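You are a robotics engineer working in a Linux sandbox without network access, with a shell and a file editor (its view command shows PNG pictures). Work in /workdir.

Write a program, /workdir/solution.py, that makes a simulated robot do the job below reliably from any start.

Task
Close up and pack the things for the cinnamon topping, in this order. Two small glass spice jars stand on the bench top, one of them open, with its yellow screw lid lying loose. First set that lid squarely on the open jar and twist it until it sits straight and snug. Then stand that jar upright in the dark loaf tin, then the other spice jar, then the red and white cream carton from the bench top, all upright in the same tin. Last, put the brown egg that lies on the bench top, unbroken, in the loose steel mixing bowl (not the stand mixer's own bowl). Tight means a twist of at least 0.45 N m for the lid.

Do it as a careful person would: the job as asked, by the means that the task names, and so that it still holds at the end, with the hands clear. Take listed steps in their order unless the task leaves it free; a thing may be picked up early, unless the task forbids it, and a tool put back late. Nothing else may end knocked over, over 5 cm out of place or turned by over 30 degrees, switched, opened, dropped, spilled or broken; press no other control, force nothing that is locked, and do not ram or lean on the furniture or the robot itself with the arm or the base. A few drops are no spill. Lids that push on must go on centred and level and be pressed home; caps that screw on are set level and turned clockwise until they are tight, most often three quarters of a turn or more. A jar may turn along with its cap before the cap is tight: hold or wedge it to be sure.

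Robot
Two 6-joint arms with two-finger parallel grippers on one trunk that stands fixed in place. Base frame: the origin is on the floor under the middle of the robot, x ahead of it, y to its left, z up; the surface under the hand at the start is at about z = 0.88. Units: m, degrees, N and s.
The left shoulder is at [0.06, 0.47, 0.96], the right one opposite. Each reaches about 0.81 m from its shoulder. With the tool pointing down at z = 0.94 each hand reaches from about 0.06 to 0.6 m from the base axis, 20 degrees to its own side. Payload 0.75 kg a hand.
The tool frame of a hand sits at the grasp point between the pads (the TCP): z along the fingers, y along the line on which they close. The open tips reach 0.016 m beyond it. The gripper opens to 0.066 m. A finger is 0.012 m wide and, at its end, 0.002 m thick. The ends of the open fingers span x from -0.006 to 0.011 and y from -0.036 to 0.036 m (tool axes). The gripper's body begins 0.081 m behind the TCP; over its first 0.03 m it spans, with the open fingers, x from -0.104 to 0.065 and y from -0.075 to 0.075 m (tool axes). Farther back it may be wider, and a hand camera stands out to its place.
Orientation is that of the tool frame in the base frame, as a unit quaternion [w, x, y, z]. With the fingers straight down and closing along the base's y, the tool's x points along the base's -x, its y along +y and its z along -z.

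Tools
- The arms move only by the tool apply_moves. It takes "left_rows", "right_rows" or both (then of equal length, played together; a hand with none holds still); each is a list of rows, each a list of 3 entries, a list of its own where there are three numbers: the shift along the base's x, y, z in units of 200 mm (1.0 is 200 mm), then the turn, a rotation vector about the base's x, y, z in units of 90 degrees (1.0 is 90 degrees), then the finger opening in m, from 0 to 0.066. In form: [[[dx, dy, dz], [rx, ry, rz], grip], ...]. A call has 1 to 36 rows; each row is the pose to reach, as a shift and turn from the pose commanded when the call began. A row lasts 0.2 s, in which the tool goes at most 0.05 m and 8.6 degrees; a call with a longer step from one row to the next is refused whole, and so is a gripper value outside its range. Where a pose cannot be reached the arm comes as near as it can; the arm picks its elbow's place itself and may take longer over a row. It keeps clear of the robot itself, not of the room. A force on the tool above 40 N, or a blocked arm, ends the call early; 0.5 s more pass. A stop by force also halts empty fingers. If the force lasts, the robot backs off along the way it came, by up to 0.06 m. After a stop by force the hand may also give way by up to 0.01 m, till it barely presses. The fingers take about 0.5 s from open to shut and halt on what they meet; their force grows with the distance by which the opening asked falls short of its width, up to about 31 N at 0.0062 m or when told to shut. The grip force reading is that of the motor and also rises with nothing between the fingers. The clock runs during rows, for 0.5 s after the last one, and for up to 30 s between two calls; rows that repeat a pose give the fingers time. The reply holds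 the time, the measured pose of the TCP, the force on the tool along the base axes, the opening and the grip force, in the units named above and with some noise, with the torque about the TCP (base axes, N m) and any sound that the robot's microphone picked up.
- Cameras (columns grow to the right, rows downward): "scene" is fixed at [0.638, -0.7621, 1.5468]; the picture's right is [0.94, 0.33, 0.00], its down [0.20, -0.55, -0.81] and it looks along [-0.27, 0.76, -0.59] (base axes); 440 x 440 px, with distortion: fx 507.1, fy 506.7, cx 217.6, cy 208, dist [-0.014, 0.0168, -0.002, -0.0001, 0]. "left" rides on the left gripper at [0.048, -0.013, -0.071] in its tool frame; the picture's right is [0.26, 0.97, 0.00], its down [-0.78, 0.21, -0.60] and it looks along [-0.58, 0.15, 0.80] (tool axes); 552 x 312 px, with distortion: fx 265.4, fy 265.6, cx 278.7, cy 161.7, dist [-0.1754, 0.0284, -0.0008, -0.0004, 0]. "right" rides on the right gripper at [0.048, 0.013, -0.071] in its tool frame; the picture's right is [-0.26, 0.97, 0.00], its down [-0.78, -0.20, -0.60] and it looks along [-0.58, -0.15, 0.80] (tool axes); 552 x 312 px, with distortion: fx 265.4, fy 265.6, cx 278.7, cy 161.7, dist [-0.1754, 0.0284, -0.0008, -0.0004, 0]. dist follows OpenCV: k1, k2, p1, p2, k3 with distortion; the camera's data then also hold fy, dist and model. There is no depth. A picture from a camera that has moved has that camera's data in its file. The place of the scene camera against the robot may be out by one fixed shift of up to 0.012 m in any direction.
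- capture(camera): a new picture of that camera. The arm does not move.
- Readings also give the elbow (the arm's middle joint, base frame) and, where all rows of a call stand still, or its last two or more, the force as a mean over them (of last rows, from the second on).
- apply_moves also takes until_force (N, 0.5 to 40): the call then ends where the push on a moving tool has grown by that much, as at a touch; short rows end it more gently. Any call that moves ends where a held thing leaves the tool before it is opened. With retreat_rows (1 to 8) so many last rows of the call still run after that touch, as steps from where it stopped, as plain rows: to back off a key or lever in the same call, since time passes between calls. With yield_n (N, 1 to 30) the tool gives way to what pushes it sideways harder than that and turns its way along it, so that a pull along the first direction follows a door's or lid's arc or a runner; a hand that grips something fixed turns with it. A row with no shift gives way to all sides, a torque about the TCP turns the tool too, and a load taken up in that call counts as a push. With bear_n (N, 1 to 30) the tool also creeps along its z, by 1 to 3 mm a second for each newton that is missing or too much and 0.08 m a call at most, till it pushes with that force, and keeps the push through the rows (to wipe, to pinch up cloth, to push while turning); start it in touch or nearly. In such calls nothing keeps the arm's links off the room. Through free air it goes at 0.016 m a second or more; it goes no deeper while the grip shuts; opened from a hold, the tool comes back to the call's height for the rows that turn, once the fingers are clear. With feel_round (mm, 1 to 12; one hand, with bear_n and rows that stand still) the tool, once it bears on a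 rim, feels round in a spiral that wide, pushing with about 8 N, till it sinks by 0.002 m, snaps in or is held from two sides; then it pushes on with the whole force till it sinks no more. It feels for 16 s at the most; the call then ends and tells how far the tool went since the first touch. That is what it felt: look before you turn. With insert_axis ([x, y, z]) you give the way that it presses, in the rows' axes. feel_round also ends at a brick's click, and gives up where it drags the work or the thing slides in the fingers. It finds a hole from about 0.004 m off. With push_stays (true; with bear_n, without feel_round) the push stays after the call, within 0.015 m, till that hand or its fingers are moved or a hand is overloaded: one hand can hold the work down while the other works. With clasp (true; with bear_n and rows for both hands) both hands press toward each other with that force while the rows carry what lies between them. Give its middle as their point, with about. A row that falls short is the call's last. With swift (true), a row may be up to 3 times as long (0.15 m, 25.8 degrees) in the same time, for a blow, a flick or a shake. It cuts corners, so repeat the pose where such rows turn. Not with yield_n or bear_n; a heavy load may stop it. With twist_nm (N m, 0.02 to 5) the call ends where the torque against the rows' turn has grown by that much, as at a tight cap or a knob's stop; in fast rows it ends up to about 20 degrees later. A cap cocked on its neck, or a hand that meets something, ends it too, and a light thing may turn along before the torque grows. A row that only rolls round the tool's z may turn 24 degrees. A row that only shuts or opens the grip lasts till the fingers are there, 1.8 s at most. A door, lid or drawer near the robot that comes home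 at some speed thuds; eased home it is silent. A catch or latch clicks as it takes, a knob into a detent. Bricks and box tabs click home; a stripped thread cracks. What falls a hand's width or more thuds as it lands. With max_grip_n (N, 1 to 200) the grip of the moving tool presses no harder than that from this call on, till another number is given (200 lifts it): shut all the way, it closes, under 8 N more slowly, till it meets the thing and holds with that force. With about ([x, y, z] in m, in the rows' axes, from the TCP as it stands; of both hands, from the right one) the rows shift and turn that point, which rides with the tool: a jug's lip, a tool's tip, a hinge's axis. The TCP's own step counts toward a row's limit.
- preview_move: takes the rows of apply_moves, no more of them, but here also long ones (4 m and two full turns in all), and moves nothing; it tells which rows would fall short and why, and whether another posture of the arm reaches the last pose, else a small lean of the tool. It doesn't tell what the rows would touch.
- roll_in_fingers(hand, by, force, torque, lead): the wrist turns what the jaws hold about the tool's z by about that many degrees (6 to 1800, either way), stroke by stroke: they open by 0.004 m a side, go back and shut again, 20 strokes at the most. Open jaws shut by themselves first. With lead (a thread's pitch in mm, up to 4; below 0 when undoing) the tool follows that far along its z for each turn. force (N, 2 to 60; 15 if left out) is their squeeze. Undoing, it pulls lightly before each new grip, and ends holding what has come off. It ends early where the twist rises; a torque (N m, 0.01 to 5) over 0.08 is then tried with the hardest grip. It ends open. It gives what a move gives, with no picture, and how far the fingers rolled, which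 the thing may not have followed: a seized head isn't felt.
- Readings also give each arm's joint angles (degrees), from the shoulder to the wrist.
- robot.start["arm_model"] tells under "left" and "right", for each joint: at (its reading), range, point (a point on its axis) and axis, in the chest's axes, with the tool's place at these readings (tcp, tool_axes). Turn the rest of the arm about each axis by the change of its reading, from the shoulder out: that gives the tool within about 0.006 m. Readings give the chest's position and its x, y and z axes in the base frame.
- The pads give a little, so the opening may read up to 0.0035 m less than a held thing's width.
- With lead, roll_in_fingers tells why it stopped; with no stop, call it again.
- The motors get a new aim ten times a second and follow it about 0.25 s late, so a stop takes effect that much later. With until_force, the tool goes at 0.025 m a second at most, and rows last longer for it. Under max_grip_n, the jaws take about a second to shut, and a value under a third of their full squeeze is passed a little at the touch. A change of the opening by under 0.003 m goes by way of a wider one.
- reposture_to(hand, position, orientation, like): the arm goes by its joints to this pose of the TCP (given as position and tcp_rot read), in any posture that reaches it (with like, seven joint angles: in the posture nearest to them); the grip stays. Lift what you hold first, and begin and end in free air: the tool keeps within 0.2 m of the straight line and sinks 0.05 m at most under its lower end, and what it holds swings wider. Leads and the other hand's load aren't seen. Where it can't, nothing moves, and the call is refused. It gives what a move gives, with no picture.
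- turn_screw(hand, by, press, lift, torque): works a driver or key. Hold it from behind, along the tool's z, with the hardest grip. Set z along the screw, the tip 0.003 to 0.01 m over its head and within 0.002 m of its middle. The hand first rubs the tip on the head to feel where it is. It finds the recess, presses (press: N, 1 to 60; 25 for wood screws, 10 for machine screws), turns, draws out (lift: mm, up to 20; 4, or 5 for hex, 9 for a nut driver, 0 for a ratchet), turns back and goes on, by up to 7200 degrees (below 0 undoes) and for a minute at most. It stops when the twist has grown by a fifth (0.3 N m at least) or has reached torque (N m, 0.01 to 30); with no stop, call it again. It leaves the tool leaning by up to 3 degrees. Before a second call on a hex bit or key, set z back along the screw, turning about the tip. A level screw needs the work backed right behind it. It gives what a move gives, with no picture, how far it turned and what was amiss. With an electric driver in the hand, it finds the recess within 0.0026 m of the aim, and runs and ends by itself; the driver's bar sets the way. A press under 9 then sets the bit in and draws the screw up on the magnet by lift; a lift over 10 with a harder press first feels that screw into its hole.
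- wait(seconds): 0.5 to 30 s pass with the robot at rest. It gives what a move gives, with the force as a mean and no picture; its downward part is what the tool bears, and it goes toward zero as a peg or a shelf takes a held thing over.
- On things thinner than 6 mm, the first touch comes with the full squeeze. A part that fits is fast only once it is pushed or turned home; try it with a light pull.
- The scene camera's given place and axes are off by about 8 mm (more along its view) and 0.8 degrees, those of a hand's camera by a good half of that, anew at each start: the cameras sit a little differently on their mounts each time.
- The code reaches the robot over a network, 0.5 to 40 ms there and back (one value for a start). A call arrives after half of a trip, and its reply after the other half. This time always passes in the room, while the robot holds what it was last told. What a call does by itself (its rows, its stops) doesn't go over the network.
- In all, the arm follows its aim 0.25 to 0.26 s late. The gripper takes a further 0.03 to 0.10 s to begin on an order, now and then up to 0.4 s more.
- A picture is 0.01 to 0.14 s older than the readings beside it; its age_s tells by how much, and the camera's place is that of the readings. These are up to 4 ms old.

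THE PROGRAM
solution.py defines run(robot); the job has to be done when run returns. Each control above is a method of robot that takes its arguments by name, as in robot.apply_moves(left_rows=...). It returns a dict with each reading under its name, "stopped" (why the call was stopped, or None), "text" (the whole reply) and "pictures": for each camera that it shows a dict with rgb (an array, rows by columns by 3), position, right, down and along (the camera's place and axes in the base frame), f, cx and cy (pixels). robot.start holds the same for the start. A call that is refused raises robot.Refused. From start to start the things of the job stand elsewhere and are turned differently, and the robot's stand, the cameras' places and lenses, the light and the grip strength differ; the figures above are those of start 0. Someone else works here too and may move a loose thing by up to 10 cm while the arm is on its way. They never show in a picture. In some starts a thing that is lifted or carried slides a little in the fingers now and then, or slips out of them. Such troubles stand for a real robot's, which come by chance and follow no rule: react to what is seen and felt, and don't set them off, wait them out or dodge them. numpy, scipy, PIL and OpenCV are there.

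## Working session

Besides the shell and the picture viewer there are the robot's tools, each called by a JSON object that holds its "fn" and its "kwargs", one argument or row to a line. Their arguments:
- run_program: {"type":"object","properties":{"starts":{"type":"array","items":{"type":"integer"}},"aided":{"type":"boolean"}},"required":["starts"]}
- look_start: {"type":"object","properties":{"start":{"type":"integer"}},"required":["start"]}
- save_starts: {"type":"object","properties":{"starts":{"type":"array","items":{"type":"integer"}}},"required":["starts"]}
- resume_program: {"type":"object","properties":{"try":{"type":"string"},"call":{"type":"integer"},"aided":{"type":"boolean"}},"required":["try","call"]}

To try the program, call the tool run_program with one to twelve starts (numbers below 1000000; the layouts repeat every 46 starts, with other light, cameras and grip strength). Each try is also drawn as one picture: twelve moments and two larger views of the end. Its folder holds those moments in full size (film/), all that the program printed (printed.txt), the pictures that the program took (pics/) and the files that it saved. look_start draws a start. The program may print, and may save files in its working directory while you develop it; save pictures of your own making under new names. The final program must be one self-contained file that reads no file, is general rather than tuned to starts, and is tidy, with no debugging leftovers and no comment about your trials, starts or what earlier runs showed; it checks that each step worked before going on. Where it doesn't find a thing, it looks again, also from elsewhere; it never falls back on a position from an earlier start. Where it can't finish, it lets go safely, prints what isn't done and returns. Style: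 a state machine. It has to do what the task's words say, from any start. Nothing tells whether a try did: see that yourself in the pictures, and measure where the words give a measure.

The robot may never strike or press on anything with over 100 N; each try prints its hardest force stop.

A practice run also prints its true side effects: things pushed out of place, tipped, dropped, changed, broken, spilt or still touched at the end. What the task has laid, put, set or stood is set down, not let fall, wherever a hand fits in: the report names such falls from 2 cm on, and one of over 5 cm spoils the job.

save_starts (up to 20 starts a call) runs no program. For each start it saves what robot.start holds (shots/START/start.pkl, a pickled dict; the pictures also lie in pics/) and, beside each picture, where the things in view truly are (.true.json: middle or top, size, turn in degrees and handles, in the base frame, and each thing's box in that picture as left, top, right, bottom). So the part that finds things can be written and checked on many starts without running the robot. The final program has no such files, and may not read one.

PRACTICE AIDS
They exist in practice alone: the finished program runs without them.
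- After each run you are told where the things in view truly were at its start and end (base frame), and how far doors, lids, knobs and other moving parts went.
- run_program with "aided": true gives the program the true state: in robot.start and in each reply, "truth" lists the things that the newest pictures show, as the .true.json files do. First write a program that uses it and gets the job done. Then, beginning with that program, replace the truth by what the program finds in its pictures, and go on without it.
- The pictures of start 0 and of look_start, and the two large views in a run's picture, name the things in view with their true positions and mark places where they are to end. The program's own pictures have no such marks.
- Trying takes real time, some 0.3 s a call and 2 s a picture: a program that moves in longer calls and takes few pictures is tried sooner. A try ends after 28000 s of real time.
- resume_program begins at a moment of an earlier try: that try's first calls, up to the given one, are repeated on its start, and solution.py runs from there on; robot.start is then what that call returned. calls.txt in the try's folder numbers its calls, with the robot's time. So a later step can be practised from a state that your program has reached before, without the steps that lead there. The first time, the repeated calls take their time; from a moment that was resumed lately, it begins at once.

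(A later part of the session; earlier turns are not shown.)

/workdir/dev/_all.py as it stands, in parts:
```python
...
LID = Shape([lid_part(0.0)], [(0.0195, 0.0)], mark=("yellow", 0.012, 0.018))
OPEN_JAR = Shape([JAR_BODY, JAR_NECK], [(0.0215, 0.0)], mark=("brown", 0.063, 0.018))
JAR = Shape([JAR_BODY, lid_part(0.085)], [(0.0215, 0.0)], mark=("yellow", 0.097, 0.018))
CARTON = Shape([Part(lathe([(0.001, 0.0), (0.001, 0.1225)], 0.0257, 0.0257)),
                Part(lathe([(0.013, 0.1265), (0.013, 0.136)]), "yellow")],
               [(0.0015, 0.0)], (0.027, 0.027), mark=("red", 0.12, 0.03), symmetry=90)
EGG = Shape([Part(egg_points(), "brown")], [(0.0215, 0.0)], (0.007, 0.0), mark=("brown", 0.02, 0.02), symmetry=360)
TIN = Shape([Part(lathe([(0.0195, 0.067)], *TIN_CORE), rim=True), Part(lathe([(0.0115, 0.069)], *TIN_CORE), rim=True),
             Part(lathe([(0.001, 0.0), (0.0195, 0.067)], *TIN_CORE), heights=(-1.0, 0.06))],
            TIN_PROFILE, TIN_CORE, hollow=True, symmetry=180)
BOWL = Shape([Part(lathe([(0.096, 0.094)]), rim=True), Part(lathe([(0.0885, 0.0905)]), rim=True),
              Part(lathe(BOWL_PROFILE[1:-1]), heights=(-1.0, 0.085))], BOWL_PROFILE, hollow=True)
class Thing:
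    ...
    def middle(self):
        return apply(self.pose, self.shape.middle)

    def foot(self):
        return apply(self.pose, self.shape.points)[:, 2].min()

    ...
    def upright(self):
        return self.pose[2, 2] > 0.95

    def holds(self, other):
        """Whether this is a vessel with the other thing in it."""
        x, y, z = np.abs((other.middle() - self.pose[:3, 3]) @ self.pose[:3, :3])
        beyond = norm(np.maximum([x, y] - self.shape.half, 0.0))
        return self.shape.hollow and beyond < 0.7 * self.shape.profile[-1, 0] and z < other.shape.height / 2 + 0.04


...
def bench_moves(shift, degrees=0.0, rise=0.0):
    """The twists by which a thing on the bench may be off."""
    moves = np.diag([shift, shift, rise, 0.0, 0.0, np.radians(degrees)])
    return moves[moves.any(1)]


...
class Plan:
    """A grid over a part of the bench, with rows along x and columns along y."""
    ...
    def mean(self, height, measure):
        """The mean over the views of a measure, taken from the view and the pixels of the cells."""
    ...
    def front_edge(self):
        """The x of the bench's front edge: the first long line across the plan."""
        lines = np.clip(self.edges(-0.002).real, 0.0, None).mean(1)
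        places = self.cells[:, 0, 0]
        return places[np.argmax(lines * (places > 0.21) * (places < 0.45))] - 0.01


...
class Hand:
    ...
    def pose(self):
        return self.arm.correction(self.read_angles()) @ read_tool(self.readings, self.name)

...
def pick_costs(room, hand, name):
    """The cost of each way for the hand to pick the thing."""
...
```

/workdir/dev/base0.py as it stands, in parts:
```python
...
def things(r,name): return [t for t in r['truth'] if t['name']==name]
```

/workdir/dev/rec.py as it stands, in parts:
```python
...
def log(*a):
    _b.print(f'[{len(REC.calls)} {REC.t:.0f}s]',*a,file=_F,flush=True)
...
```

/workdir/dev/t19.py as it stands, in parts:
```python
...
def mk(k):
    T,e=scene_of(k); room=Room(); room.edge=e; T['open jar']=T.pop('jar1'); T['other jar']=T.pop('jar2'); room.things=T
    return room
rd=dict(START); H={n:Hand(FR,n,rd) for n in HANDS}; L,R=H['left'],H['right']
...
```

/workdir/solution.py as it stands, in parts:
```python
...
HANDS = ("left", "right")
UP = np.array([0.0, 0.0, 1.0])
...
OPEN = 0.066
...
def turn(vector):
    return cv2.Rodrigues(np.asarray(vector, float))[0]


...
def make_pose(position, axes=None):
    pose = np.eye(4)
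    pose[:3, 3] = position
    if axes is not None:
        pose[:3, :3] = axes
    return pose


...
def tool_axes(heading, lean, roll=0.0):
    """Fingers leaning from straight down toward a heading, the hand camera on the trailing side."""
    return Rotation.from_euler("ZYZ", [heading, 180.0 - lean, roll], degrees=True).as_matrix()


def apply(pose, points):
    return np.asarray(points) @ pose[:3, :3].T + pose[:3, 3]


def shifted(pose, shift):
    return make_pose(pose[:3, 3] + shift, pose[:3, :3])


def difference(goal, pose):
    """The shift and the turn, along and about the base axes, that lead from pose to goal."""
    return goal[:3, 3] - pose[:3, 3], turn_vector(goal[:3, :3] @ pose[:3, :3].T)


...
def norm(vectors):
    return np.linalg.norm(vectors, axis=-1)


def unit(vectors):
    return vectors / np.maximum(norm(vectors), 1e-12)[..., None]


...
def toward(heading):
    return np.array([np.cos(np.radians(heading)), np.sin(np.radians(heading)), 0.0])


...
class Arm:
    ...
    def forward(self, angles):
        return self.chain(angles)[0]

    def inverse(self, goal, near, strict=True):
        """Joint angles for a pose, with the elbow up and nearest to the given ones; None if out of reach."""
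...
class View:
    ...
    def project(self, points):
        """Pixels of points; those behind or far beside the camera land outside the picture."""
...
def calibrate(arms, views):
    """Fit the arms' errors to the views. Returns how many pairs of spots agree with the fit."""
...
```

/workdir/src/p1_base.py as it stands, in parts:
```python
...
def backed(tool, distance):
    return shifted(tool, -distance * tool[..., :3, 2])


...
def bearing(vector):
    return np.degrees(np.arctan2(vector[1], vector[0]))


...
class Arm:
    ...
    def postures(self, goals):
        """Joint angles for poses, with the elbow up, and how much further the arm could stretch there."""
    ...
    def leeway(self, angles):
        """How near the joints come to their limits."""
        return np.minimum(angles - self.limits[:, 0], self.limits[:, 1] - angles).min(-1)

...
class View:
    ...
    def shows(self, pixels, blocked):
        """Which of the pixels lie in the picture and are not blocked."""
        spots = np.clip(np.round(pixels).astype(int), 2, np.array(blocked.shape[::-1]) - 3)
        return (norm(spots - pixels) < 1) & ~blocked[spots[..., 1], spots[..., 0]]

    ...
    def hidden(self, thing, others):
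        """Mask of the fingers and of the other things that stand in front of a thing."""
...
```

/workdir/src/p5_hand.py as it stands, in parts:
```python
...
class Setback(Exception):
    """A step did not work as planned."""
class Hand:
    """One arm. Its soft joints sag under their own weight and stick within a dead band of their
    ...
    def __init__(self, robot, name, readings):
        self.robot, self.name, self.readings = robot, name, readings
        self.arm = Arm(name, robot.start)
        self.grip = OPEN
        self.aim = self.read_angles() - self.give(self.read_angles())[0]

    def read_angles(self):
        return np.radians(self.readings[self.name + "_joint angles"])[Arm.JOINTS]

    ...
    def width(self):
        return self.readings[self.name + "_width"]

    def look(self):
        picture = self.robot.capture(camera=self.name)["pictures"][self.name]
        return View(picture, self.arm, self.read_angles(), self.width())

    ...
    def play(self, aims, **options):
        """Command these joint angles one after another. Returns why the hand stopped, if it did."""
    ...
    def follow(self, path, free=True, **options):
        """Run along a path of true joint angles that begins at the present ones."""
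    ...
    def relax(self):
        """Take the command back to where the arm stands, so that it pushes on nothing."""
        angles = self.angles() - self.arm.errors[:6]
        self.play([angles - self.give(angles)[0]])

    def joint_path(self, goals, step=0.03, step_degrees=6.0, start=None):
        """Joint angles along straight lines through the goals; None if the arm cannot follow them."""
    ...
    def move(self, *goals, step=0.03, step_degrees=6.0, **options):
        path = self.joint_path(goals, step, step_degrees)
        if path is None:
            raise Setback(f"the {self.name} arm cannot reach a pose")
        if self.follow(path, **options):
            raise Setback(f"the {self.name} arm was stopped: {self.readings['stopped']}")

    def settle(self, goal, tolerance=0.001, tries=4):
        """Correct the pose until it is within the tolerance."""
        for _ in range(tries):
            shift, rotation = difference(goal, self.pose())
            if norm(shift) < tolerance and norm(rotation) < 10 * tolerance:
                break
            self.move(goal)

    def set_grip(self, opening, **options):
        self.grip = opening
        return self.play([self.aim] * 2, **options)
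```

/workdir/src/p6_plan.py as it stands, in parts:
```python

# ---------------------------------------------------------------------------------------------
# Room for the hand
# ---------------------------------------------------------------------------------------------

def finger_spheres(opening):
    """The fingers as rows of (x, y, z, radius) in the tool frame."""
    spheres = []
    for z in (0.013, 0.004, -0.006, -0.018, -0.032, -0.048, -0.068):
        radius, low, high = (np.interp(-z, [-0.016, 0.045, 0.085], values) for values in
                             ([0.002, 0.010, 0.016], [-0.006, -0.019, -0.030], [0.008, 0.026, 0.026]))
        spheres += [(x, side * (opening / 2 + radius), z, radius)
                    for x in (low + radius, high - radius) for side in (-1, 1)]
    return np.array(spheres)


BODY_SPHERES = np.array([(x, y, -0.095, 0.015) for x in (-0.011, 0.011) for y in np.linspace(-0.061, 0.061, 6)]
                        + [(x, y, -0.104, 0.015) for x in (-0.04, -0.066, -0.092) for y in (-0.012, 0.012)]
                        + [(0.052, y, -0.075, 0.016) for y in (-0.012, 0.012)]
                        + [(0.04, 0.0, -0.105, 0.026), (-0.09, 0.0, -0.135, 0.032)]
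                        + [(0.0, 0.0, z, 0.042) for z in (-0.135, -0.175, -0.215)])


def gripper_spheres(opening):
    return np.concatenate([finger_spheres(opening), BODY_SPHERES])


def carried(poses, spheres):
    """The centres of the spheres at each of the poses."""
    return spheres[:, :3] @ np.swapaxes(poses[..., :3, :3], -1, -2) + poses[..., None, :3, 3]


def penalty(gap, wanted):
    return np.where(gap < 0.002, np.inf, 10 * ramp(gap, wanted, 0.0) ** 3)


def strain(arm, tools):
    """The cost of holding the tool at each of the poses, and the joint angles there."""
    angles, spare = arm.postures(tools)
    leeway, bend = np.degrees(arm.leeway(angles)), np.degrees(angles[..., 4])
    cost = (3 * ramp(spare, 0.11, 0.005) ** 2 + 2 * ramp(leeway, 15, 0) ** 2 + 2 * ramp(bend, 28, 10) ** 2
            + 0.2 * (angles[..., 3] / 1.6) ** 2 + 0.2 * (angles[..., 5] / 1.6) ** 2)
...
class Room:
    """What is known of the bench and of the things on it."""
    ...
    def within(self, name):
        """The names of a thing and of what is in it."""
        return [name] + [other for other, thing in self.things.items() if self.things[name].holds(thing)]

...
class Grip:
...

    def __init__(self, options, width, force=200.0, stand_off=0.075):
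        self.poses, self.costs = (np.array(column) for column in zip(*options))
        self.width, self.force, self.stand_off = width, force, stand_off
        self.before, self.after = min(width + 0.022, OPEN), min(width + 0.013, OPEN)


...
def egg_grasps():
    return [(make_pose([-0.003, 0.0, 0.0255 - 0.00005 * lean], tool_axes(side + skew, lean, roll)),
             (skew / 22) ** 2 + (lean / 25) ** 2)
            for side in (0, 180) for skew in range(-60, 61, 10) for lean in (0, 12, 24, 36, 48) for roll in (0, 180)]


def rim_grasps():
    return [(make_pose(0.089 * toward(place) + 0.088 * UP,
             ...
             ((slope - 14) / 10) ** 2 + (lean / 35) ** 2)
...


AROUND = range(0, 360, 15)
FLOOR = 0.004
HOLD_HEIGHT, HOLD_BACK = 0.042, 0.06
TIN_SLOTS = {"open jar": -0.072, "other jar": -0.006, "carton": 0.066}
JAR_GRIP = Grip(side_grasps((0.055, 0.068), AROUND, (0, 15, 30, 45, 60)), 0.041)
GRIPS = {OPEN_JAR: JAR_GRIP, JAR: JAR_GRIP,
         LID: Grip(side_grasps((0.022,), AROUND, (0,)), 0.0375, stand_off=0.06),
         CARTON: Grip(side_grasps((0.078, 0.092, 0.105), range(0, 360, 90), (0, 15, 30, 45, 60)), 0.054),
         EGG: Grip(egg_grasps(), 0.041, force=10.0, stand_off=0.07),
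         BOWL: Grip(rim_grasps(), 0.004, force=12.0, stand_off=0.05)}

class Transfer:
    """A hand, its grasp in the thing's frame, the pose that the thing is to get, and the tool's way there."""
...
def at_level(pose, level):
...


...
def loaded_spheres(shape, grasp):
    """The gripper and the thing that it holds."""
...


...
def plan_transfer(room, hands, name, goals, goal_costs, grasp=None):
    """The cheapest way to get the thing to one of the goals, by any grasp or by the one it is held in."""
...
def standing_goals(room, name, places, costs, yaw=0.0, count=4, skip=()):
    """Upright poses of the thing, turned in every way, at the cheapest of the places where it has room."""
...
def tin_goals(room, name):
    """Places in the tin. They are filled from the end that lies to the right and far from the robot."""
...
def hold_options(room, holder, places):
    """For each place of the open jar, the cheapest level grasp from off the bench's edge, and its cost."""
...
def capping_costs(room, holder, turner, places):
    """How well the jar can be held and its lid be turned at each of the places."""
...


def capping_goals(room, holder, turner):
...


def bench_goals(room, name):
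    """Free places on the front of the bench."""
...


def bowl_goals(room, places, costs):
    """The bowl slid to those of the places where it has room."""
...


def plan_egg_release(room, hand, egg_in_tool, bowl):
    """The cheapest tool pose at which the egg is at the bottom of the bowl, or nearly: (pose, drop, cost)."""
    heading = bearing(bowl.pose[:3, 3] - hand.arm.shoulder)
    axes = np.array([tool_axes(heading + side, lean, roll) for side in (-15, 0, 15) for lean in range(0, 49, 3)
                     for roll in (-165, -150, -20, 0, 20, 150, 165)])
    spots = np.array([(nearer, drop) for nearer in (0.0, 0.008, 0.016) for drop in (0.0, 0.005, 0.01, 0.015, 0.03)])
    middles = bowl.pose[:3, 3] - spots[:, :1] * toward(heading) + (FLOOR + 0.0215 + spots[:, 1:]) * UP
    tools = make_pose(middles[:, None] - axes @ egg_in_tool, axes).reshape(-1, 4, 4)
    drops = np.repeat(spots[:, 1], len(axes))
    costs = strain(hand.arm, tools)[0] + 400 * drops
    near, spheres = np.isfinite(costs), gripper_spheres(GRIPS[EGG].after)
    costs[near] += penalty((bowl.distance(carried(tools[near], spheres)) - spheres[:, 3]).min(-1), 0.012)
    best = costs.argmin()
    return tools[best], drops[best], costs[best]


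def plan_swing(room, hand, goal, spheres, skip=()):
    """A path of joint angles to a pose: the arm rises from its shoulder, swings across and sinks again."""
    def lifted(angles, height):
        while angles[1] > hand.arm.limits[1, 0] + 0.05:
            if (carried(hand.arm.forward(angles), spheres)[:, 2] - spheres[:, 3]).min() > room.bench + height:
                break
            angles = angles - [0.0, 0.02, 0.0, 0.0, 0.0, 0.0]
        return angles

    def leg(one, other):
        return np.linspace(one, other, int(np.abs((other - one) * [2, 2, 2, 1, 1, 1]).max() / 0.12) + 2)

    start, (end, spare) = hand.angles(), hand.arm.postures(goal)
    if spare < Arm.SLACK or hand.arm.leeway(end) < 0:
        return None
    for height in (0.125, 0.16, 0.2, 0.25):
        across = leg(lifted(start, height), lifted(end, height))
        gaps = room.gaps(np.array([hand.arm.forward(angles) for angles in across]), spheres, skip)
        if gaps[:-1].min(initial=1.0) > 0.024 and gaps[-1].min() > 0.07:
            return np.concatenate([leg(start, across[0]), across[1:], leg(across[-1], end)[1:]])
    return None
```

```bash
cd /workdir/dev; python3 - <<'E'
from t19 import *
room=mk(18); print({n:(t.pose[:3,3],round(bearing(t.pose[:3,0]))) for n,t in room.things.items()})
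del room.things['bowl']; print(pick_costs(room,R,'egg').min())
E
```

```text
{'lid': (array([ 0.36, -0.12,  0.88]), 0), 'carton': (array([0.34, 0.25, 0.88]), 79), 'egg': (array([ 0.55, -0.17,  0.88]), -54), 'tin': (array([0.49, 0.  , 0.88]), -90), 'bowl': (array([ 0.68, -0.22,  0.88]), 0), 'open jar': (array([ 0.45, -0.29,  0.88]), 0), 'other jar': (array([0.35, 0.11, 0.88]), 0)}
7.9939395222567144
```

```bash
cd /workdir/dev; python3 - <<'E'
p='/workdir/src/p6_plan.py'; s=open(p).read()
s=s.replace('''def plan_swing(room, hand, goal, spheres, skip=()):
    """A path of joint angles to a pose: the arm rises from its shoulder, swings across and sinks again."""''','''def plan_swing(room, hand, goal, spheres, other_hand, skip=()):
    """A path of joint angles to a pose: the arm rises from its shoulder, swings across and sinks again."""''')
s=s.replace('''    for height in (0.125, 0.16, 0.2, 0.25):
        across = leg(lifted(start, height), lifted(end, height))
        gaps = room.gaps(np.array([hand.arm.forward(angles) for angles in across]), spheres, skip)
        if gaps[:-1].min(initial=1.0) > 0.024 and gaps[-1].min() > 0.07:
''','''    other_body = carried(other_hand.pose(), BODY_SPHERES)
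    for height in (0.125, 0.16, 0.2, 0.25):
        across = leg(lifted(start, height), lifted(end, height))
        tools = np.array([hand.arm.forward(angles) for angles in across])
        gaps = room.gaps(tools, spheres, skip)
        apart = norm(carried(tools, spheres)[:, :, None] - other_body) - spheres[:, 3:] - BODY_SPHERES[:, 3]
        if min(gaps.min(), apart.min()) > 0.02 and gaps[-1].min() > 0.07:
''')
s=s.replace('''    return tools[best], drops[best], costs[best]
''','''    return tools[best], drops[best], costs[best]


def viewpoints(room, hand, target):
    """Up to three poses, from different sides, at which the hand's camera has a target in plain view."""
    poses, heading = [], bearing(target - hand.arm.shoulder)
    for side in (-45, 0, 45):
        tools = np.array([make_pose(at_level(make_pose(target), room.bench + 0.33)[:3, 3]
                                    - 0.3 * np.tan(np.radians(lean + 21)) * toward(heading + side),
                                    tool_axes(heading + side, lean)) @ make_pose(-hand.arm.mount[:3, 3])
                          for lean in (-10, 0, 10, 20, 30)])
        costs = strain(hand.arm, tools)[0] + np.arange(5) * 0.5 + np.where(tools[:, 0, 3] < 0.17, np.inf, 0.0)
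        if np.isfinite(costs.min()):
            poses.append(tools[costs.argmin()])
    return poses
''')
open(p,'w').write(s)

open('/workdir/src/p7_scout.py','w').write('''

# ---------------------------------------------------------------------------------------------
# Keeping track of the things
# ---------------------------------------------------------------------------------------------

SHAPES = {"tin": TIN, "bowl": BOWL, "carton": CARTON, "other jar": JAR, "lid": LID, "open jar": OPEN_JAR, "egg": EGG}
PARK = {name: make_pose([0.27, side * 0.38, 1.17], tool_axes(-side * 50, 25)) for name, side in zip(HANDS, (1, -1))}

# Poses (x, y, z, heading, lean, roll) that show the whole bench and work every joint.
TOUR = {"left": [(0.20, 0.51, 1.18, 5, 30, 75), (0.26, 0.37, 1.17, -20, 30, 85), (0.27, 0.29, 1.16, -70, -5, 0),
                 (0.21, 0.30, 1.14, -55, 35, -50), (0.34, 0.31, 1.29, -70, 40, -80), (0.45, 0.14, 1.21, -50, 35, -45),
                 (0.27, 0.18, 1.20, -30, 35, 0), (0.20, 0.07, 1.24, -50, 40, 0), (0.21, 0.07, 1.17, -50, 20, 0),
                 (0.18, 0.02, 1.10, -15, 20, -45), (0.24, 0.08, 1.18, 10, 20, 0)],
        "right": [(0.18, -0.24, 1.25, 25, 35, 80), (0.50, -0.24, 1.16, -20, 30, 35), (0.47, -0.25, 1.17, 50, 25, 85),
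                  (0.47, -0.20, 1.25, 5, 40, 0), (0.43, -0.12, 1.19, 10, 35, 0), (0.42, -0.14, 1.11, -25, 5, 0),
                  (0.22, -0.05, 1.16, 10, 25, 15), (0.30, -0.18, 1.14, -15, -15, -30),
                  (0.29, -0.19, 1.13, 10, 25, -65), (0.42, -0.19, 1.18, 60, 10, -40), (0.30, -0.19, 1.24, 35, 15, 0)]}


def rests(shape):
    """The ways in which a thing may come to rest on the bench."""
    if shape in (JAR, OPEN_JAR, CARTON):
        return [np.eye(4), make_pose([0.0, 0.0, shape.points[:, 0].max()], turn([0.0, np.pi / 2, 0.0]))]
    return [np.eye(4)]


class Scout:
    """Moves the hands through free air and keeps the picture of the room up to date."""

    SEEN = 0.4

    def __init__(self, robot):
        self.readings = dict(robot.start)
        self.hands = [Hand(robot, name, self.readings) for name in HANDS]
        self.room = Room()
        self.things = self.room.things

    def other(self, hand):
        return self.hands[1 - self.hands.index(hand)]

    def free_hands(self):
        return [hand for hand in self.hands if not hand.load]

    def swing(self, hand, goal):
        """Take a hand to a pose, after getting the other one out of the way if it is free."""
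        if goal is not PARK[hand.name] and not self.other(hand).load:
            self.park(self.other(hand))
        spheres = loaded_spheres(self.things[hand.load].shape, hand.grasp) if hand.load else gripper_spheres(OPEN)
        path = plan_swing(self.room, hand, goal, spheres, self.other(hand), [hand.load])
        if path is None:
            raise Setback(f"the {hand.name} hand has no free way")
        hand.run(path)

    def park(self, hand):
        if norm(difference(PARK[hand.name], hand.pose())[0]) > 0.02:
            self.swing(hand, PARK[hand.name])

    def look_from(self, poses_of):
        """Pictures by each free hand from the poses that the given function lists for it."""
        views = []
        for hand in self.free_hands():
            for pose in poses_of(hand):
                try:
                    self.swing(hand, pose)
                    views.append(hand.look())
                except Setback:
                    break
            self.park(hand)
        return views

    def tour(self):
        return self.look_from(lambda hand: [make_pose(row[:3], tool_axes(*row[3:])) for row in TOUR[hand.name]])

    def in_view(self, name, views):
        thing, others = self.things[name], self.room.others(name)
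        points = apply(thing.pose, thing.shape.skin[:, :3])
        return any(norm(thing.middle() - view.position) < 0.55
                   and view.shows(view.project(points), view.hidden(thing, others)).mean() > 0.6 for view in views)

    def sight(self, name, views):
        """Fit a thing anew about its last place. Returns whether it is seen there."""
        thing = self.things[name]
        degrees = 10.0 if thing.shape.symmetry or not thing.upright() else 0.0
        seen = fit(thing, views, bench_moves(0.012, degrees), self.room.others(name))
        if seen.score > self.SEEN:
            self.things[name] = seen
        return seen.score > self.SEEN

    def find(self, name, views, nearby=True):
        """Look for a thing in the views, near its last place or all over the bench. Returns whether it is found."""
        known = self.things.get(name)
        shape = known.shape if known else SHAPES[name]
        plan = Plan(views, self.room.bench, *((known.middle()[:2], (0.26, 0.26)) if nearby else ()))
        found = [plan.find(shape, self.room.others(name), rest, 0.005) for rest in rests(shape)]
        best = max(filter(None, found), key=lambda thing: thing.score, default=None)
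        if best and best.score > self.SEEN:
            self.things[name] = best
        return self.things.get(name) is not known

    def search(self, name):
        """Find a thing that is not where it was, from other sides and then from all over."""
        target = self.things[name].middle()
        views = self.look_from(lambda hand: viewpoints(self.room, hand, target))
        if not (self.sight(name, views) or self.find(name, views) or self.find(name, views + self.tour(), False)):
            raise Setback(f"the {name} cannot be found")

    def track(self, views, *needed):
        """Bring all that the views show up to date, and search for needed things that they do not show."""
        for name in list(self.things):
            if name not in [hand.load for hand in self.hands] and (name in needed or self.in_view(name, views)):
                if not (self.sight(name, views) or self.find(name, views)) and name in needed:
                    self.search(name)

    def track_load(self, hand, views):
        """See how the held thing sits in the fingers, in which it may have slid or turned."""
        tool, thing = hand.pose(), self.things[hand.load]
        thing.pose = tool @ np.linalg.inv(hand.grasp)
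        x, y, z = tool[:3, :3].T
        still = np.zeros(3)
        moves = np.array([np.r_[0.006 * x, still], np.r_[0.002 * y, still], np.r_[0.008 * z, still],
                          np.r_[still, 0.12 * y]])
        starts = [Thing(thing.shape, shifted(thing.pose, -slide * UP)) for slide in (0.0, 0.012, 0.024, 0.036)]
        fits = [fit(start, views, moves, self.room.others(hand.load), (1.0, 0.5, 0.2, 0.08)) for start in starts]
        best = max(fits, key=lambda seen: seen.score)
        if best.score > self.SEEN:
            self.things[hand.load], hand.grasp = best, np.linalg.inv(best.pose) @ tool
''')

open('/workdir/src/p8_job.py','w').write('''

# ---------------------------------------------------------------------------------------------
# The job as a state machine: each state returns the next one
# ---------------------------------------------------------------------------------------------

Errand = collections.namedtuple("Errand", "name goals destination")


class Job(Scout):
    PATIENCE = 14
    SNUG, TIGHT, FIRM = 0.4, 0.55, 0.66

    def __init__(self, robot):
        super().__init__(robot)
        self.refusal = robot.Refused
        self.holder, self.turner = self.hands
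        self.tight, self.bowl_home = False, None
        self.errand = self.transfer = self.hand = None
        self.attempts = collections.Counter()

    def run(self):
        state = self.survey
        while state:
            try:
                state = state()
            except (Setback, self.refusal) as trouble:
                print(f"Setback in {state.__name__}: {trouble}")
                self.attempts["recovery"] += 1
                if state == self.give_up:
                    break
                state = self.recover if self.attempts["recovery"] <= self.PATIENCE else self.give_up
        print("Not done: " + "; ".join(self.steps_left()) if self.steps_left() else "The job is done.")

    def is_in(self, name, vessel):
        return name in self.things and vessel in self.things and self.things[vessel].holds(self.things[name])

    def packed(self, name):
        return self.is_in(name, "tin") and self.things[name].upright()

    def lid_on_jar(self):
        offset = apply(np.linalg.inv(self.things["open jar"].pose), self.things["lid"].pose[:3, 3])
        return norm(offset[:2]) < 0.01 and offset[2] > 0.07

    def steps_left(self):
        return ([] if self.tight else ["screw the lid on tight"]) + [
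            f"stand the {name} in the tin" for name in TIN_SLOTS if not self.packed(name)
        ] + ([] if self.is_in("egg", "bowl") else ["put the egg in the bowl"])

    # ----- States: looking and deciding -----

    def survey(self):
        """Calibrate the arms, then find the bench and everything on it."""
        views = self.tour()
        if calibrate([hand.arm for hand in self.hands], views) < 150:
            raise Setback("too little is seen to calibrate the arms")
        self.things.clear()
        for name in SHAPES:
            self.find(name, views, nearby=False)
        missing = [name for name in SHAPES if name not in self.things]
        if missing:
            raise Setback("not seen: " + ", ".join(missing))
        self.room.bench = np.median([thing.foot() for thing in self.things.values()])
        for name, thing in self.things.items():
            thing.pose = shifted(thing.pose, (self.room.bench - thing.foot()) * UP)
        self.room.edge = Plan(views, self.room.bench).front_edge()
        return self.choose

    def review(self):
        """Stand back and see how things stand after a step."""
        views = [self.hand.look()] + self.look_from(lambda hand: [PARK[hand.name]])
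        self.track(views, self.errand.name)
        return self.choose

    def choose(self):
        """Take up the first step that is still open."""
        if not self.tight:
            return self.choose_capping()
        for name in TIN_SLOTS:
            if not self.packed(name):
                return self.begin(Errand(name, lambda: tin_goals(self.room, name), "tin"))
        if not self.is_in("egg", "bowl"):
            return self.choose_egg()
        if self.bowl_home is not None and norm(self.things["bowl"].pose[:3, 3] - self.bowl_home) > 0.04:
            return self.begin(Errand("bowl", self.bowl_back_goals, None))
        return None

    def choose_capping(self):
        jar = self.things["open jar"]
        if not jar.upright() or capping_costs(self.room, self.holder, self.turner, jar.pose[None, :3, 3])[0] > 14:
            return self.begin(Errand("open jar", lambda: capping_goals(self.room, self.holder, self.turner), None))
        if not self.lid_on_jar():
            return self.begin(Errand("lid", self.neck_goals, "open jar"))
        return self.hold_jar

    def choose_egg(self):
        if plan_egg_release(self.room, self.turner, 0.006 * UP, self.things["bowl"])[2] > 10:
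            self.bowl_home = self.things["bowl"].pose[:3, 3].copy()
            return self.begin(Errand("bowl", self.bowl_near_goals, None))
        return self.begin(Errand("egg", None, "bowl"))

    def begin(self, errand):
        """Plan how to pick a thing so that it can be brought to its goal."""
        self.errand = errand
        self.attempts[errand.name] += 1
        if self.attempts[errand.name] > 8:
            return self.give_up
        if errand.goals:
            self.transfer = plan_transfer(self.room, self.hands, errand.name, *errand.goals())
        else:
            costs = pick_costs(self.room, self.turner, errand.name)
            self.transfer = Transfer(costs.min(), self.turner, GRIPS[EGG].poses[costs.argmin()])
        if not self.transfer or np.isinf(self.transfer.cost):
            self.errand = Errand(errand.name, lambda: bench_goals(self.room, errand.name), None)
            self.transfer = plan_transfer(self.room, self.hands, errand.name, *self.errand.goals())
        if not self.transfer:
            raise Setback(f"there is no way to move the {errand.name}")
        self.hand = self.transfer.hand
        return self.pick

    def neck_goals(self):
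        neck = apply(self.things["open jar"].pose, SEAT * UP)
        return standing_goals(self.room, "lid", [neck], [0.0], skip=["open jar"])

    def bowl_near_goals(self):
        place, shoulder = self.things["bowl"].pose[:3, 3], self.turner.arm.shoulder
        places = np.array([place + step * toward(bearing(shoulder - place) + side)
                           for step in np.arange(0.015, 0.16, 0.01) for side in (-25, 0, 25)])
        too_far = np.maximum(norm((places - shoulder)[:, :2]) - 0.655, 0.0)
        return bowl_goals(self.room, places, 400 * too_far + 40 * norm(places - place))

    def bowl_back_goals(self):
        place = self.things["bowl"].pose[:3, 3]
        left_over = np.array([0.0, 0.01, 0.02, 0.03])
        return bowl_goals(self.room, self.bowl_home + left_over[:, None] * unit(place - self.bowl_home), 100 * left_over)

    # ----- States: moving a thing -----

    def close_on(self, hand, name, tool, grip, stand_off):
        """Go in along the fingers to a grasp and shut them."""
        hand.settle(backed(tool, stand_off), 0.002, 2)
        hand.move(tool, step=0.012)
        if norm(difference(tool, hand.pose())[0]) > 0.007:
            hand.move(backed(tool, stand_off))
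            raise Setback(f"the fingers met something on the way to the {name}")
        hand.settle(tool, 0.0015, 3)
        hand.set_grip(0.0, max_grip_n=grip.force)
        thing, tool = self.things[name], hand.pose()
        if not grip.fits(hand.width()):
            hand.set_grip(grip.before)
            hand.move(backed(tool, stand_off))
            raise Setback(f"the fingers missed the {name}")
        if not thing.shape.hollow:
            thing.pose = shifted(thing.pose, tool[:3, 1] * ((tool[:3, 3] - thing.middle()) @ tool[:3, 1]))
        hand.load, hand.grasp = name, np.linalg.inv(thing.pose) @ tool

    def pick(self):
        hand, name, grasp = self.hand, self.errand.name, self.transfer.grasp
        grip, planned = GRIPS[self.things[name].shape], self.things[name].middle()
        hand.grip = grip.before
        self.swing(hand, backed(self.things[name].pose @ grasp, grip.stand_off))
        if not self.sight(name, [hand.look()]):
            self.search(name)
            return self.choose
        if norm(self.things[name].middle() - planned) > 0.012:
            return self.choose
        self.close_on(hand, name, self.things[name].pose @ grasp, grip, grip.stand_off)
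        if name == "bowl":
            return self.slide
        hand.move(self.transfer.way[0] if self.transfer.way else shifted(hand.pose(), 0.015 * UP), step=0.015)
        return self.carry if self.errand.goals else self.carry_egg

    def check_load(self):
        hand = self.hand
        if not GRIPS[self.things[hand.load].shape].fits(hand.width()):
            raise Setback(f"the {hand.load} has left the fingers")
        views = [hand.look(), self.other(hand).look()]
        self.track_load(hand, views)
        self.track(views, self.errand.destination)

    def carry(self):
        """Bring the held thing over its goal, which is planned anew from each look."""
        hand = self.hand
        for _ in range(5):
            self.check_load()
            self.transfer = plan_transfer(self.room, [hand], hand.load, *self.errand.goals(), hand.grasp)
            if not self.transfer:
                raise Setback(f"there is no way to bring the {hand.load} to its place")
            shift, rotation = difference(self.transfer.way[-1], hand.pose())
            if norm(shift) < 0.015 and norm(rotation) < 0.3:
                return self.set_down
            hand.move(*self.transfer.way, step=0.02)
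        raise Setback(f"the {hand.load} does not come to rest over its place")

    def lower(self, end, limit):
        """Lower the held thing until it is borne, but no more than the limit past the expected pose."""
        hand, near = self.hand, shifted(end, 0.016 * UP)
        hand.move(near, step=0.012)
        if hand.pose()[2, 3] > near[2, 3] + 0.006:
            return False
        hand.settle(near, 0.001 if hand.load == "lid" else 0.002, 4)
        for depth in np.arange(min(limit, 0.003), limit + 0.001, 0.005):
            hand.move(shifted(end, -depth * UP), step=0.006, free=False)
            if hand.pose()[2, 3] > end[2, 3] - depth + 0.005:
                break
        return True

    def let_go(self, hand):
        thing = self.things[hand.load]
        hand.relax()
        hand.load = None
        hand.set_grip(max(GRIPS[thing.shape].after, min(hand.width() + 0.012, OPEN)), max_grip_n=200.0)

    def withdraw(self, hand):
        """Take the open fingers off the thing, straight up as far as the arm reaches."""
        tool = hand.pose()
        for goal in (shifted(tool, 0.075 * UP), backed(shifted(tool, 0.045 * UP), 0.035), backed(tool, 0.07)):
            if hand.joint_path([goal]) is not None:
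                hand.move(goal, step=0.015)
                break

    def set_down(self):
        hand, name, above = self.hand, self.errand.name, self.transfer.way[-1]
        hand.settle(above, 0.002, 2)
        if not self.lower(self.transfer.goal @ hand.grasp, 0.02):
            hand.move(above)
            raise Setback(f"the {name} met something on the way down")
        self.let_go(hand)
        self.things[name].pose = self.transfer.goal
        self.withdraw(hand)
        return self.review

    def slide(self):
        """Slide the bowl along the bench by its rim."""
        hand = self.hand
        end = at_level(self.transfer.goal @ hand.grasp, hand.pose()[2, 3])
        hand.move(end, step=0.008)
        self.things["bowl"].pose, shift = self.transfer.goal, (self.transfer.goal - self.things["bowl"].pose)[:3, 3]
        if self.bowl_has_egg:
            self.things["egg"].pose = shifted(self.things["egg"].pose, shift)
        self.let_go(hand)
        hand.move(backed(hand.pose(), 0.05), step=0.015)
        return self.review

    def carry_egg(self):
        """Bring the egg over the bowl, look again, and put it on the bottom."""
        hand = self.hand
        for over in (False, True):
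            self.check_load()
            egg_in_tool = apply(np.linalg.inv(hand.grasp), EGG.middle)
            end, drop, cost = plan_egg_release(self.room, hand, egg_in_tool, self.things["bowl"])
            if np.isinf(cost):
                raise Setback("the bowl is out of reach")
            angles = hand.arm.postures(end)[0]
            self.swing(hand, hand.arm.forward(angles - [0.0, 0.04 if over else 0.2, 0.0, 0.0, 0.0, 0.0]))
        if not self.lower(end, 0.0 if drop else 0.003):
            raise Setback("the hand met the bowl")
        self.let_go(hand)
        self.things["egg"].pose = make_pose(self.things["bowl"].pose[:3, 3] + FLOOR * UP)
        self.swing(hand, hand.arm.forward(angles - [0.0, 0.2, 0.0, 0.0, 0.0, 0.0]))
        return self.review

    # ----- States: screwing the lid on -----

    def hold_jar(self):
        """Grip the jar from the side, so that it cannot turn with its lid."""
        hand = self.hand = self.holder
        self.attempts["hold"] += 1
        if self.attempts["hold"] > 6:
            return self.give_up
        hand.grip = OPEN
        for _ in range(2):
            tool = hold_options(self.room, hand, self.things["open jar"].pose[None, :3, 3])[0][0]
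            if norm(difference(backed(tool, HOLD_BACK), hand.pose())[0]) > 0.015:
                self.swing(hand, backed(tool, HOLD_BACK))
                views = [hand.look(), self.turner.look()]
                if not (self.sight("open jar", views) and self.sight("lid", views)):
                    raise Setback("the jar with its lid is not where it was")
        self.close_on(hand, "open jar", tool, JAR_GRIP, HOLD_BACK)
        hand.relax()
        return self.tighten

    def torque(self):
        return self.readings[self.turner.name + "_wrist_torque"][2]

    def spin(self, degrees, step, **options):
        """Turn the last joint of the turning hand; clockwise from above is positive."""
        hand, angles = self.turner, np.linspace(0.0, np.radians(degrees), int(abs(degrees) / step) + 1)[1:]
        return hand.play([hand.aim + [0.0, 0.0, 0.0, 0.0, 0.0, angle] for angle in angles], **options)

    def twist(self):
        """Turn the gripped lid as far as the wrist goes. Returns whether it came to sit snug."""
        while self.turner.read_angles()[5] < np.radians(115):
            if self.spin(45, 3, twist_nm=self.SNUG) or self.torque() > self.SNUG:
                return True
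        return False

    def tighten(self):
        hand, grip = self.turner, GRIPS[LID]
        hand.grip = grip.before
        axes = np.array([tool_axes(heading, 0) for heading in AROUND])
        for _ in range(4):
            tools = make_pose(self.things["lid"].pose[:3, 3] + 0.017 * UP, axes)
            first = np.abs(hand.arm.postures(tools)[0][:, 5] + np.radians(145)).argmin()
            self.swing(hand, backed(tools[first], 0.04))
            if not self.sight("lid", [hand.look(), self.holder.look()]):
                raise Setback("the lid is not seen on the jar")
            tool = make_pose(self.things["lid"].pose[:3, 3] + 0.017 * UP, axes[first])
            self.close_on(hand, "lid", tool, grip, 0.04)
            hand.move(shifted(hand.pose(), -0.008 * UP), free=False)
            snug, peak = self.twist(), 0.0
            for _ in range(10 if snug else 0):
                self.spin(2.5, 2.5)
                peak = max(peak, self.torque())
                if peak > self.FIRM:
                    break
            self.let_go(hand)
            self.withdraw(hand)
            if peak > self.TIGHT:
                return self.release_jar
        raise Setback("the lid does not get tight")

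    def release_jar(self):
        self.tight = True
        del self.things["lid"]
        self.things["open jar"].shape = JAR
        self.park(self.turner)
        self.let_go(self.holder)
        self.holder.set_grip(OPEN)
        self.holder.move(backed(self.holder.pose(), HOLD_BACK), step=0.015)
        self.hand, self.errand = self.holder, Errand("open jar", None, None)
        return self.review

    # ----- States: after a setback -----

    def recover(self):
        return self.give_up

    def give_up(self):
        return None


def run(robot):
    Job(robot).run()
''')
p='/workdir/src/p8_job.py'; s=open(p).read()
s=s.replace('''        self.things["bowl"].pose, shift = self.transfer.goal, (self.transfer.goal - self.things["bowl"].pose)[:3, 3]
        if self.bowl_has_egg:
            self.things["egg"].pose = shifted(self.things["egg"].pose, shift)
''','''        shift = difference(self.transfer.goal, self.things["bowl"].pose)[0]
        for name in self.room.within("bowl"):
            self.things[name].pose = shifted(self.things[name].pose, shift)
''')
open(p,'w').write(s)
p='/workdir/src/p6_plan.py'; s=open(p).read()
s=s.replace("FLOOR = 0.004\n","FLOOR, SEAT = 0.004, 0.089\n")
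s=s.replace('''    def __init__(self, options, width, force=200.0, stand_off=0.075):
        self.poses, self.costs = (np.array(column) for column in zip(*options))
        self.width, self.force, self.stand_off = width, force, stand_off
        self.before, self.after = min(width + 0.022, OPEN), min(width + 0.013, OPEN)
''','''    def __init__(self, options, width, widths, force=200.0, stand_off=0.075):
        self.poses, self.costs = (np.array(column) for column in zip(*options))
        self.width, self.widths, self.force, self.stand_off = width, widths, force, stand_off
        self.before, self.after = min(width + 0.022, OPEN), min(width + 0.013, OPEN)

    def fits(self, width):
        return self.widths[0] <= width <= self.widths[1]
''')
s=s.replace("(0, 15, 30, 45, 60)), 0.041)","(0, 15, 30, 45, 60)), 0.041, (0.026, 0.046))").replace("0.0375, stand_off","0.0375, (0.03, 0.042), stand_off").replace("60)), 0.054)","60)), 0.054, (0.046, 0.062))").replace("egg_grasps(), 0.041,","egg_grasps(), 0.043, (0.032, 0.058),").replace("rim_grasps(), 0.004,","rim_grasps(), 0.008, (0.0, 0.02),")
open(p,'w').write(s)
p='/workdir/src/p5_hand.py'; s=open(p).read()
s=s.replace("        self.grip = OPEN\n","        self.grip, self.load, self.grasp = OPEN, None, None\n")
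s=s.replace('''        if self.follow(path, **options):
            raise Setback(f"the {self.name} arm was stopped: {self.readings['stopped']}")
''','''        self.run(path, **options)

    def run(self, path, **options):
        if self.follow(path, **options):
            raise Setback(f"the {self.name} arm was stopped: {self.readings['stopped']}")
''')
open(p,'w').write(s)
E
cat > spy.py <<'E'


# ======== development spy (not part of the final program) ========
import time as _time
_NAMES={id(v):k for k,v in list(globals().items()) if isinstance(v,Shape)}
def _snap(job): return {n:(_NAMES[id(t.shape)],t.pose.copy(),float(t.score)) for n,t in job.things.items()}
def _fmt(t): return f"{t.pose[:3,3].round(4)} tilt{np.degrees(np.arccos(np.clip(t.pose[2,2],-1,1))):.0f} s{t.score:.2f}"
_last=[None]; _fit=fit
def fit(*a,**k):
    _last[0]=_fit(*a,**k); return _last[0]
_look=Hand.look
def _lk(self):
    v=_look(self); v.call=len(REC.calls); _truth(); return v
Hand.look=_lk
_TR={}
def _truth():
    for t in REC.truth or []:
        if 'centre' not in t or t['name'] not in ('lid','spice jar','single cream carton','egg','loaf tin','steel mixing bowl'): continue
        c=np.array(t['centre']+[t.get('tilt',0)/1000]); L=_TR.setdefault(t['name']+str(t['size'][0]),[])
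        if not L or min(norm(c-o) for o in L)>.0025:
            if len(REC.calls)>50: log('      truth',t['name'],t['centre'],t.get('yaw'),t.get('tilt'))
            L.append(c)
def _wrap(cls,n,after=None,before=None):
    f=getattr(cls,n)
    def g(self,*a,**k):
        b=before(self,*a,**k) if before else None
        r=f(self,*a,**k)
        if after: after(self,r,b,*a,**k)
        return r
    g.__name__=n; setattr(cls,n,g)
def _note(job,kind,name,views,thing):
    REC.notes.append(dict(kind=kind,name=name,call=len(REC.calls),views=[v.call for v in views],shape=_NAMES[id(thing.shape)],pose=thing.pose.copy(),score=float(thing.score),things=_snap(job),bench=job.room.bench,edge=job.room.edge,errors={h.name:h.arm.errors for h in job.hands}))
def _state(n):
    def b(self):
        log('==',n,self.errand.name if self.errand else '',f'real {_time.time()-_T0:.0f}s')
        if n=='pick':
            t=self.transfer; a=self.things[self.errand.name].pose@t.grasp
            log('   plan',t.hand.name,f'cost {t.cost:.1f} lean {np.degrees(np.arccos(-a[2,2])):.0f} h {t.grasp[2,3]:.3f} q',np.degrees(t.hand.arm.postures(a)[0]).round(0),'goal',None if t.goal is None else t.goal[:3,3])
        if n=='choose' and 'survey' not in _TR:
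            _TR['survey']=[]; log('   bench',self.room.bench,'edge',self.room.edge)
    _wrap(Job,n,before=b)
_T0=_time.time()
for _n in [n for n,f in vars(Job).items() if n in 'survey review choose pick carry set_down slide carry_egg hold_jar tighten release_jar recover give_up final_check'.split()+globals().get('_MORE',[])]: _state(_n)
def _sight(self,r,b,name,views,*a,**k):
    s=_last[0]; log('   sight',name,[v.call for v in views][-6:],'d',((s.pose-b)[:3,3]*1000).round(1),_fmt(s),'' if r else 'NOT SEEN'); _note(self,'sight',name,views,s)
_wrap(Scout,'sight',_sight,lambda self,name,*a,**k:self.things[name].pose.copy())
def _find(self,r,b,name,views,*a,**k):
    log('   find',name,len(views),_fmt(self.things[name]) if r else 'NOT FOUND')
    if r: _note(self,'find',name,views,self.things[name])
_wrap(Scout,'find',_find)
def _load(self,r,b,hand,views):
    d=np.linalg.inv(hand.grasp); o=np.linalg.inv(b); t=self.things[hand.load]
    log('   load',hand.load,[v.call for v in views],'w',hand.width(),'slid(tool)',((apply(d,t.shape.middle)-apply(o,t.shape.middle))*1000).round(1),np.degrees(difference(d,o)[1]).round(1),_fmt(t),'KEPT' if hand.grasp is b else ''); _note(self,'load',hand.load,views,t)
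_wrap(Scout,'track_load',_load,lambda self,hand,views:hand.grasp)
def _run_(self,r,b,path,**k):
    d=difference(self.pose(),self.arm.forward(path[-1])); rd=self.readings; n=self.name
    if len(REC.calls)>50: log('     ',n[0],self.pose()[:3,3].round(4),'err',(d[0]*1000).round(1),f'{np.degrees(norm(d[1])):.1f}','F',np.array(rd[n+'_wrist_force']).round(0),'w',self.width(),'' if k.get('free',True) else 'press',r or '')
_wrap(Hand,'follow',_run_)
_wrap(Hand,'set_grip',lambda self,r,b,o,**k:log('      grip',self.name[0],o,'w',self.width(),self.readings[self.name+'_grasp_force'],self.pose()[:3,3].round(4),r or ''))
_wrap(Job,'spin',lambda self,r,b,*a,**k:log('      spin',a,'q5',np.degrees(self.turner.read_angles()[5]).round(1),self.turner.pose()[:3,3].round(4),'Tz',self.torque(),self.readings['left_wrist_torque'][2],'w',self.turner.width(),(r or '')[:40]))
_print=print
def print(*a): log('!!',*a); _print(*a)
E
cat > b.sh <<'E'
#!/bin/bash
# b.sh: build the program with recorder and spy;  b.sh final: without
cd /workdir
if [ "$1" = final ]; then cat src/p[1-9]*.py > solution.py; else cat src/p[1-9]*.py dev/rec.py dev/spy.py $1 > solution.py; fi
python3 -c "import solution" && python3 -m pyflakes solution.py 2>/dev/null | head
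E
chmod +x b.sh; ./b.sh; python3 - <<'E'
from t19 import *
for h in (L,R):
    print(np.degrees(h.arm.postures(PARK[h.name])[0]),[round(float(np.degrees(h.arm.postures(make_pose(r[:3],tool_axes(*r[3:])))[0][4]))) for r in TOUR[h.name]],[round(float(np.degrees(h.arm.leeway(h.arm.postures(make_pose(r[:3],tool_axes(*r[3:])))[0])))) for r in TOUR[h.name]])
    q=np.radians([10,-20,80,40,50,100]); print(np.degrees(h.arm.postures(h.arm.forward(q))[0]),np.degrees(h.arm.inverse(h.arm.forward(q),q)))
    room=mk(0); print([p[:3,3] for p in viewpoints(room,h,np.array([.4,-.1,.9]))])
E
```

```text
[  9.32 -34.55 102.99  15.97  92.05 -37.38] [97, 84, 113, 73, 101, 83, 80, 80, 92, 93, 115] [26, 39, 10, 50, 22, 40, 43, 43, 31, 30, 8]
[ 10.01 -20.    79.99  40.    49.99 100.01] [ 10.01 -20.    79.99  40.    49.99 100.01]
[array([0.26, 0.16, 1.17])]
[  9.17 -34.57 103.01  16.03  92.08 -37.52] [101, 94, 88, 90, 87, 113, 100, 115, 83, 114, 112] [22, 29, 35, 33, 36, 10, 23, 8, 40, 9, 11]
[  9.98 -20.    79.99  40.01  50.01 100.  ] [  9.98 -20.    79.99  40.01  50.01 100.  ]
[array([ 0.21, -0.12,  1.16]), array([ 0.33, -0.2 ,  1.15]), array([ 0.42, -0.29,  1.16])]
```

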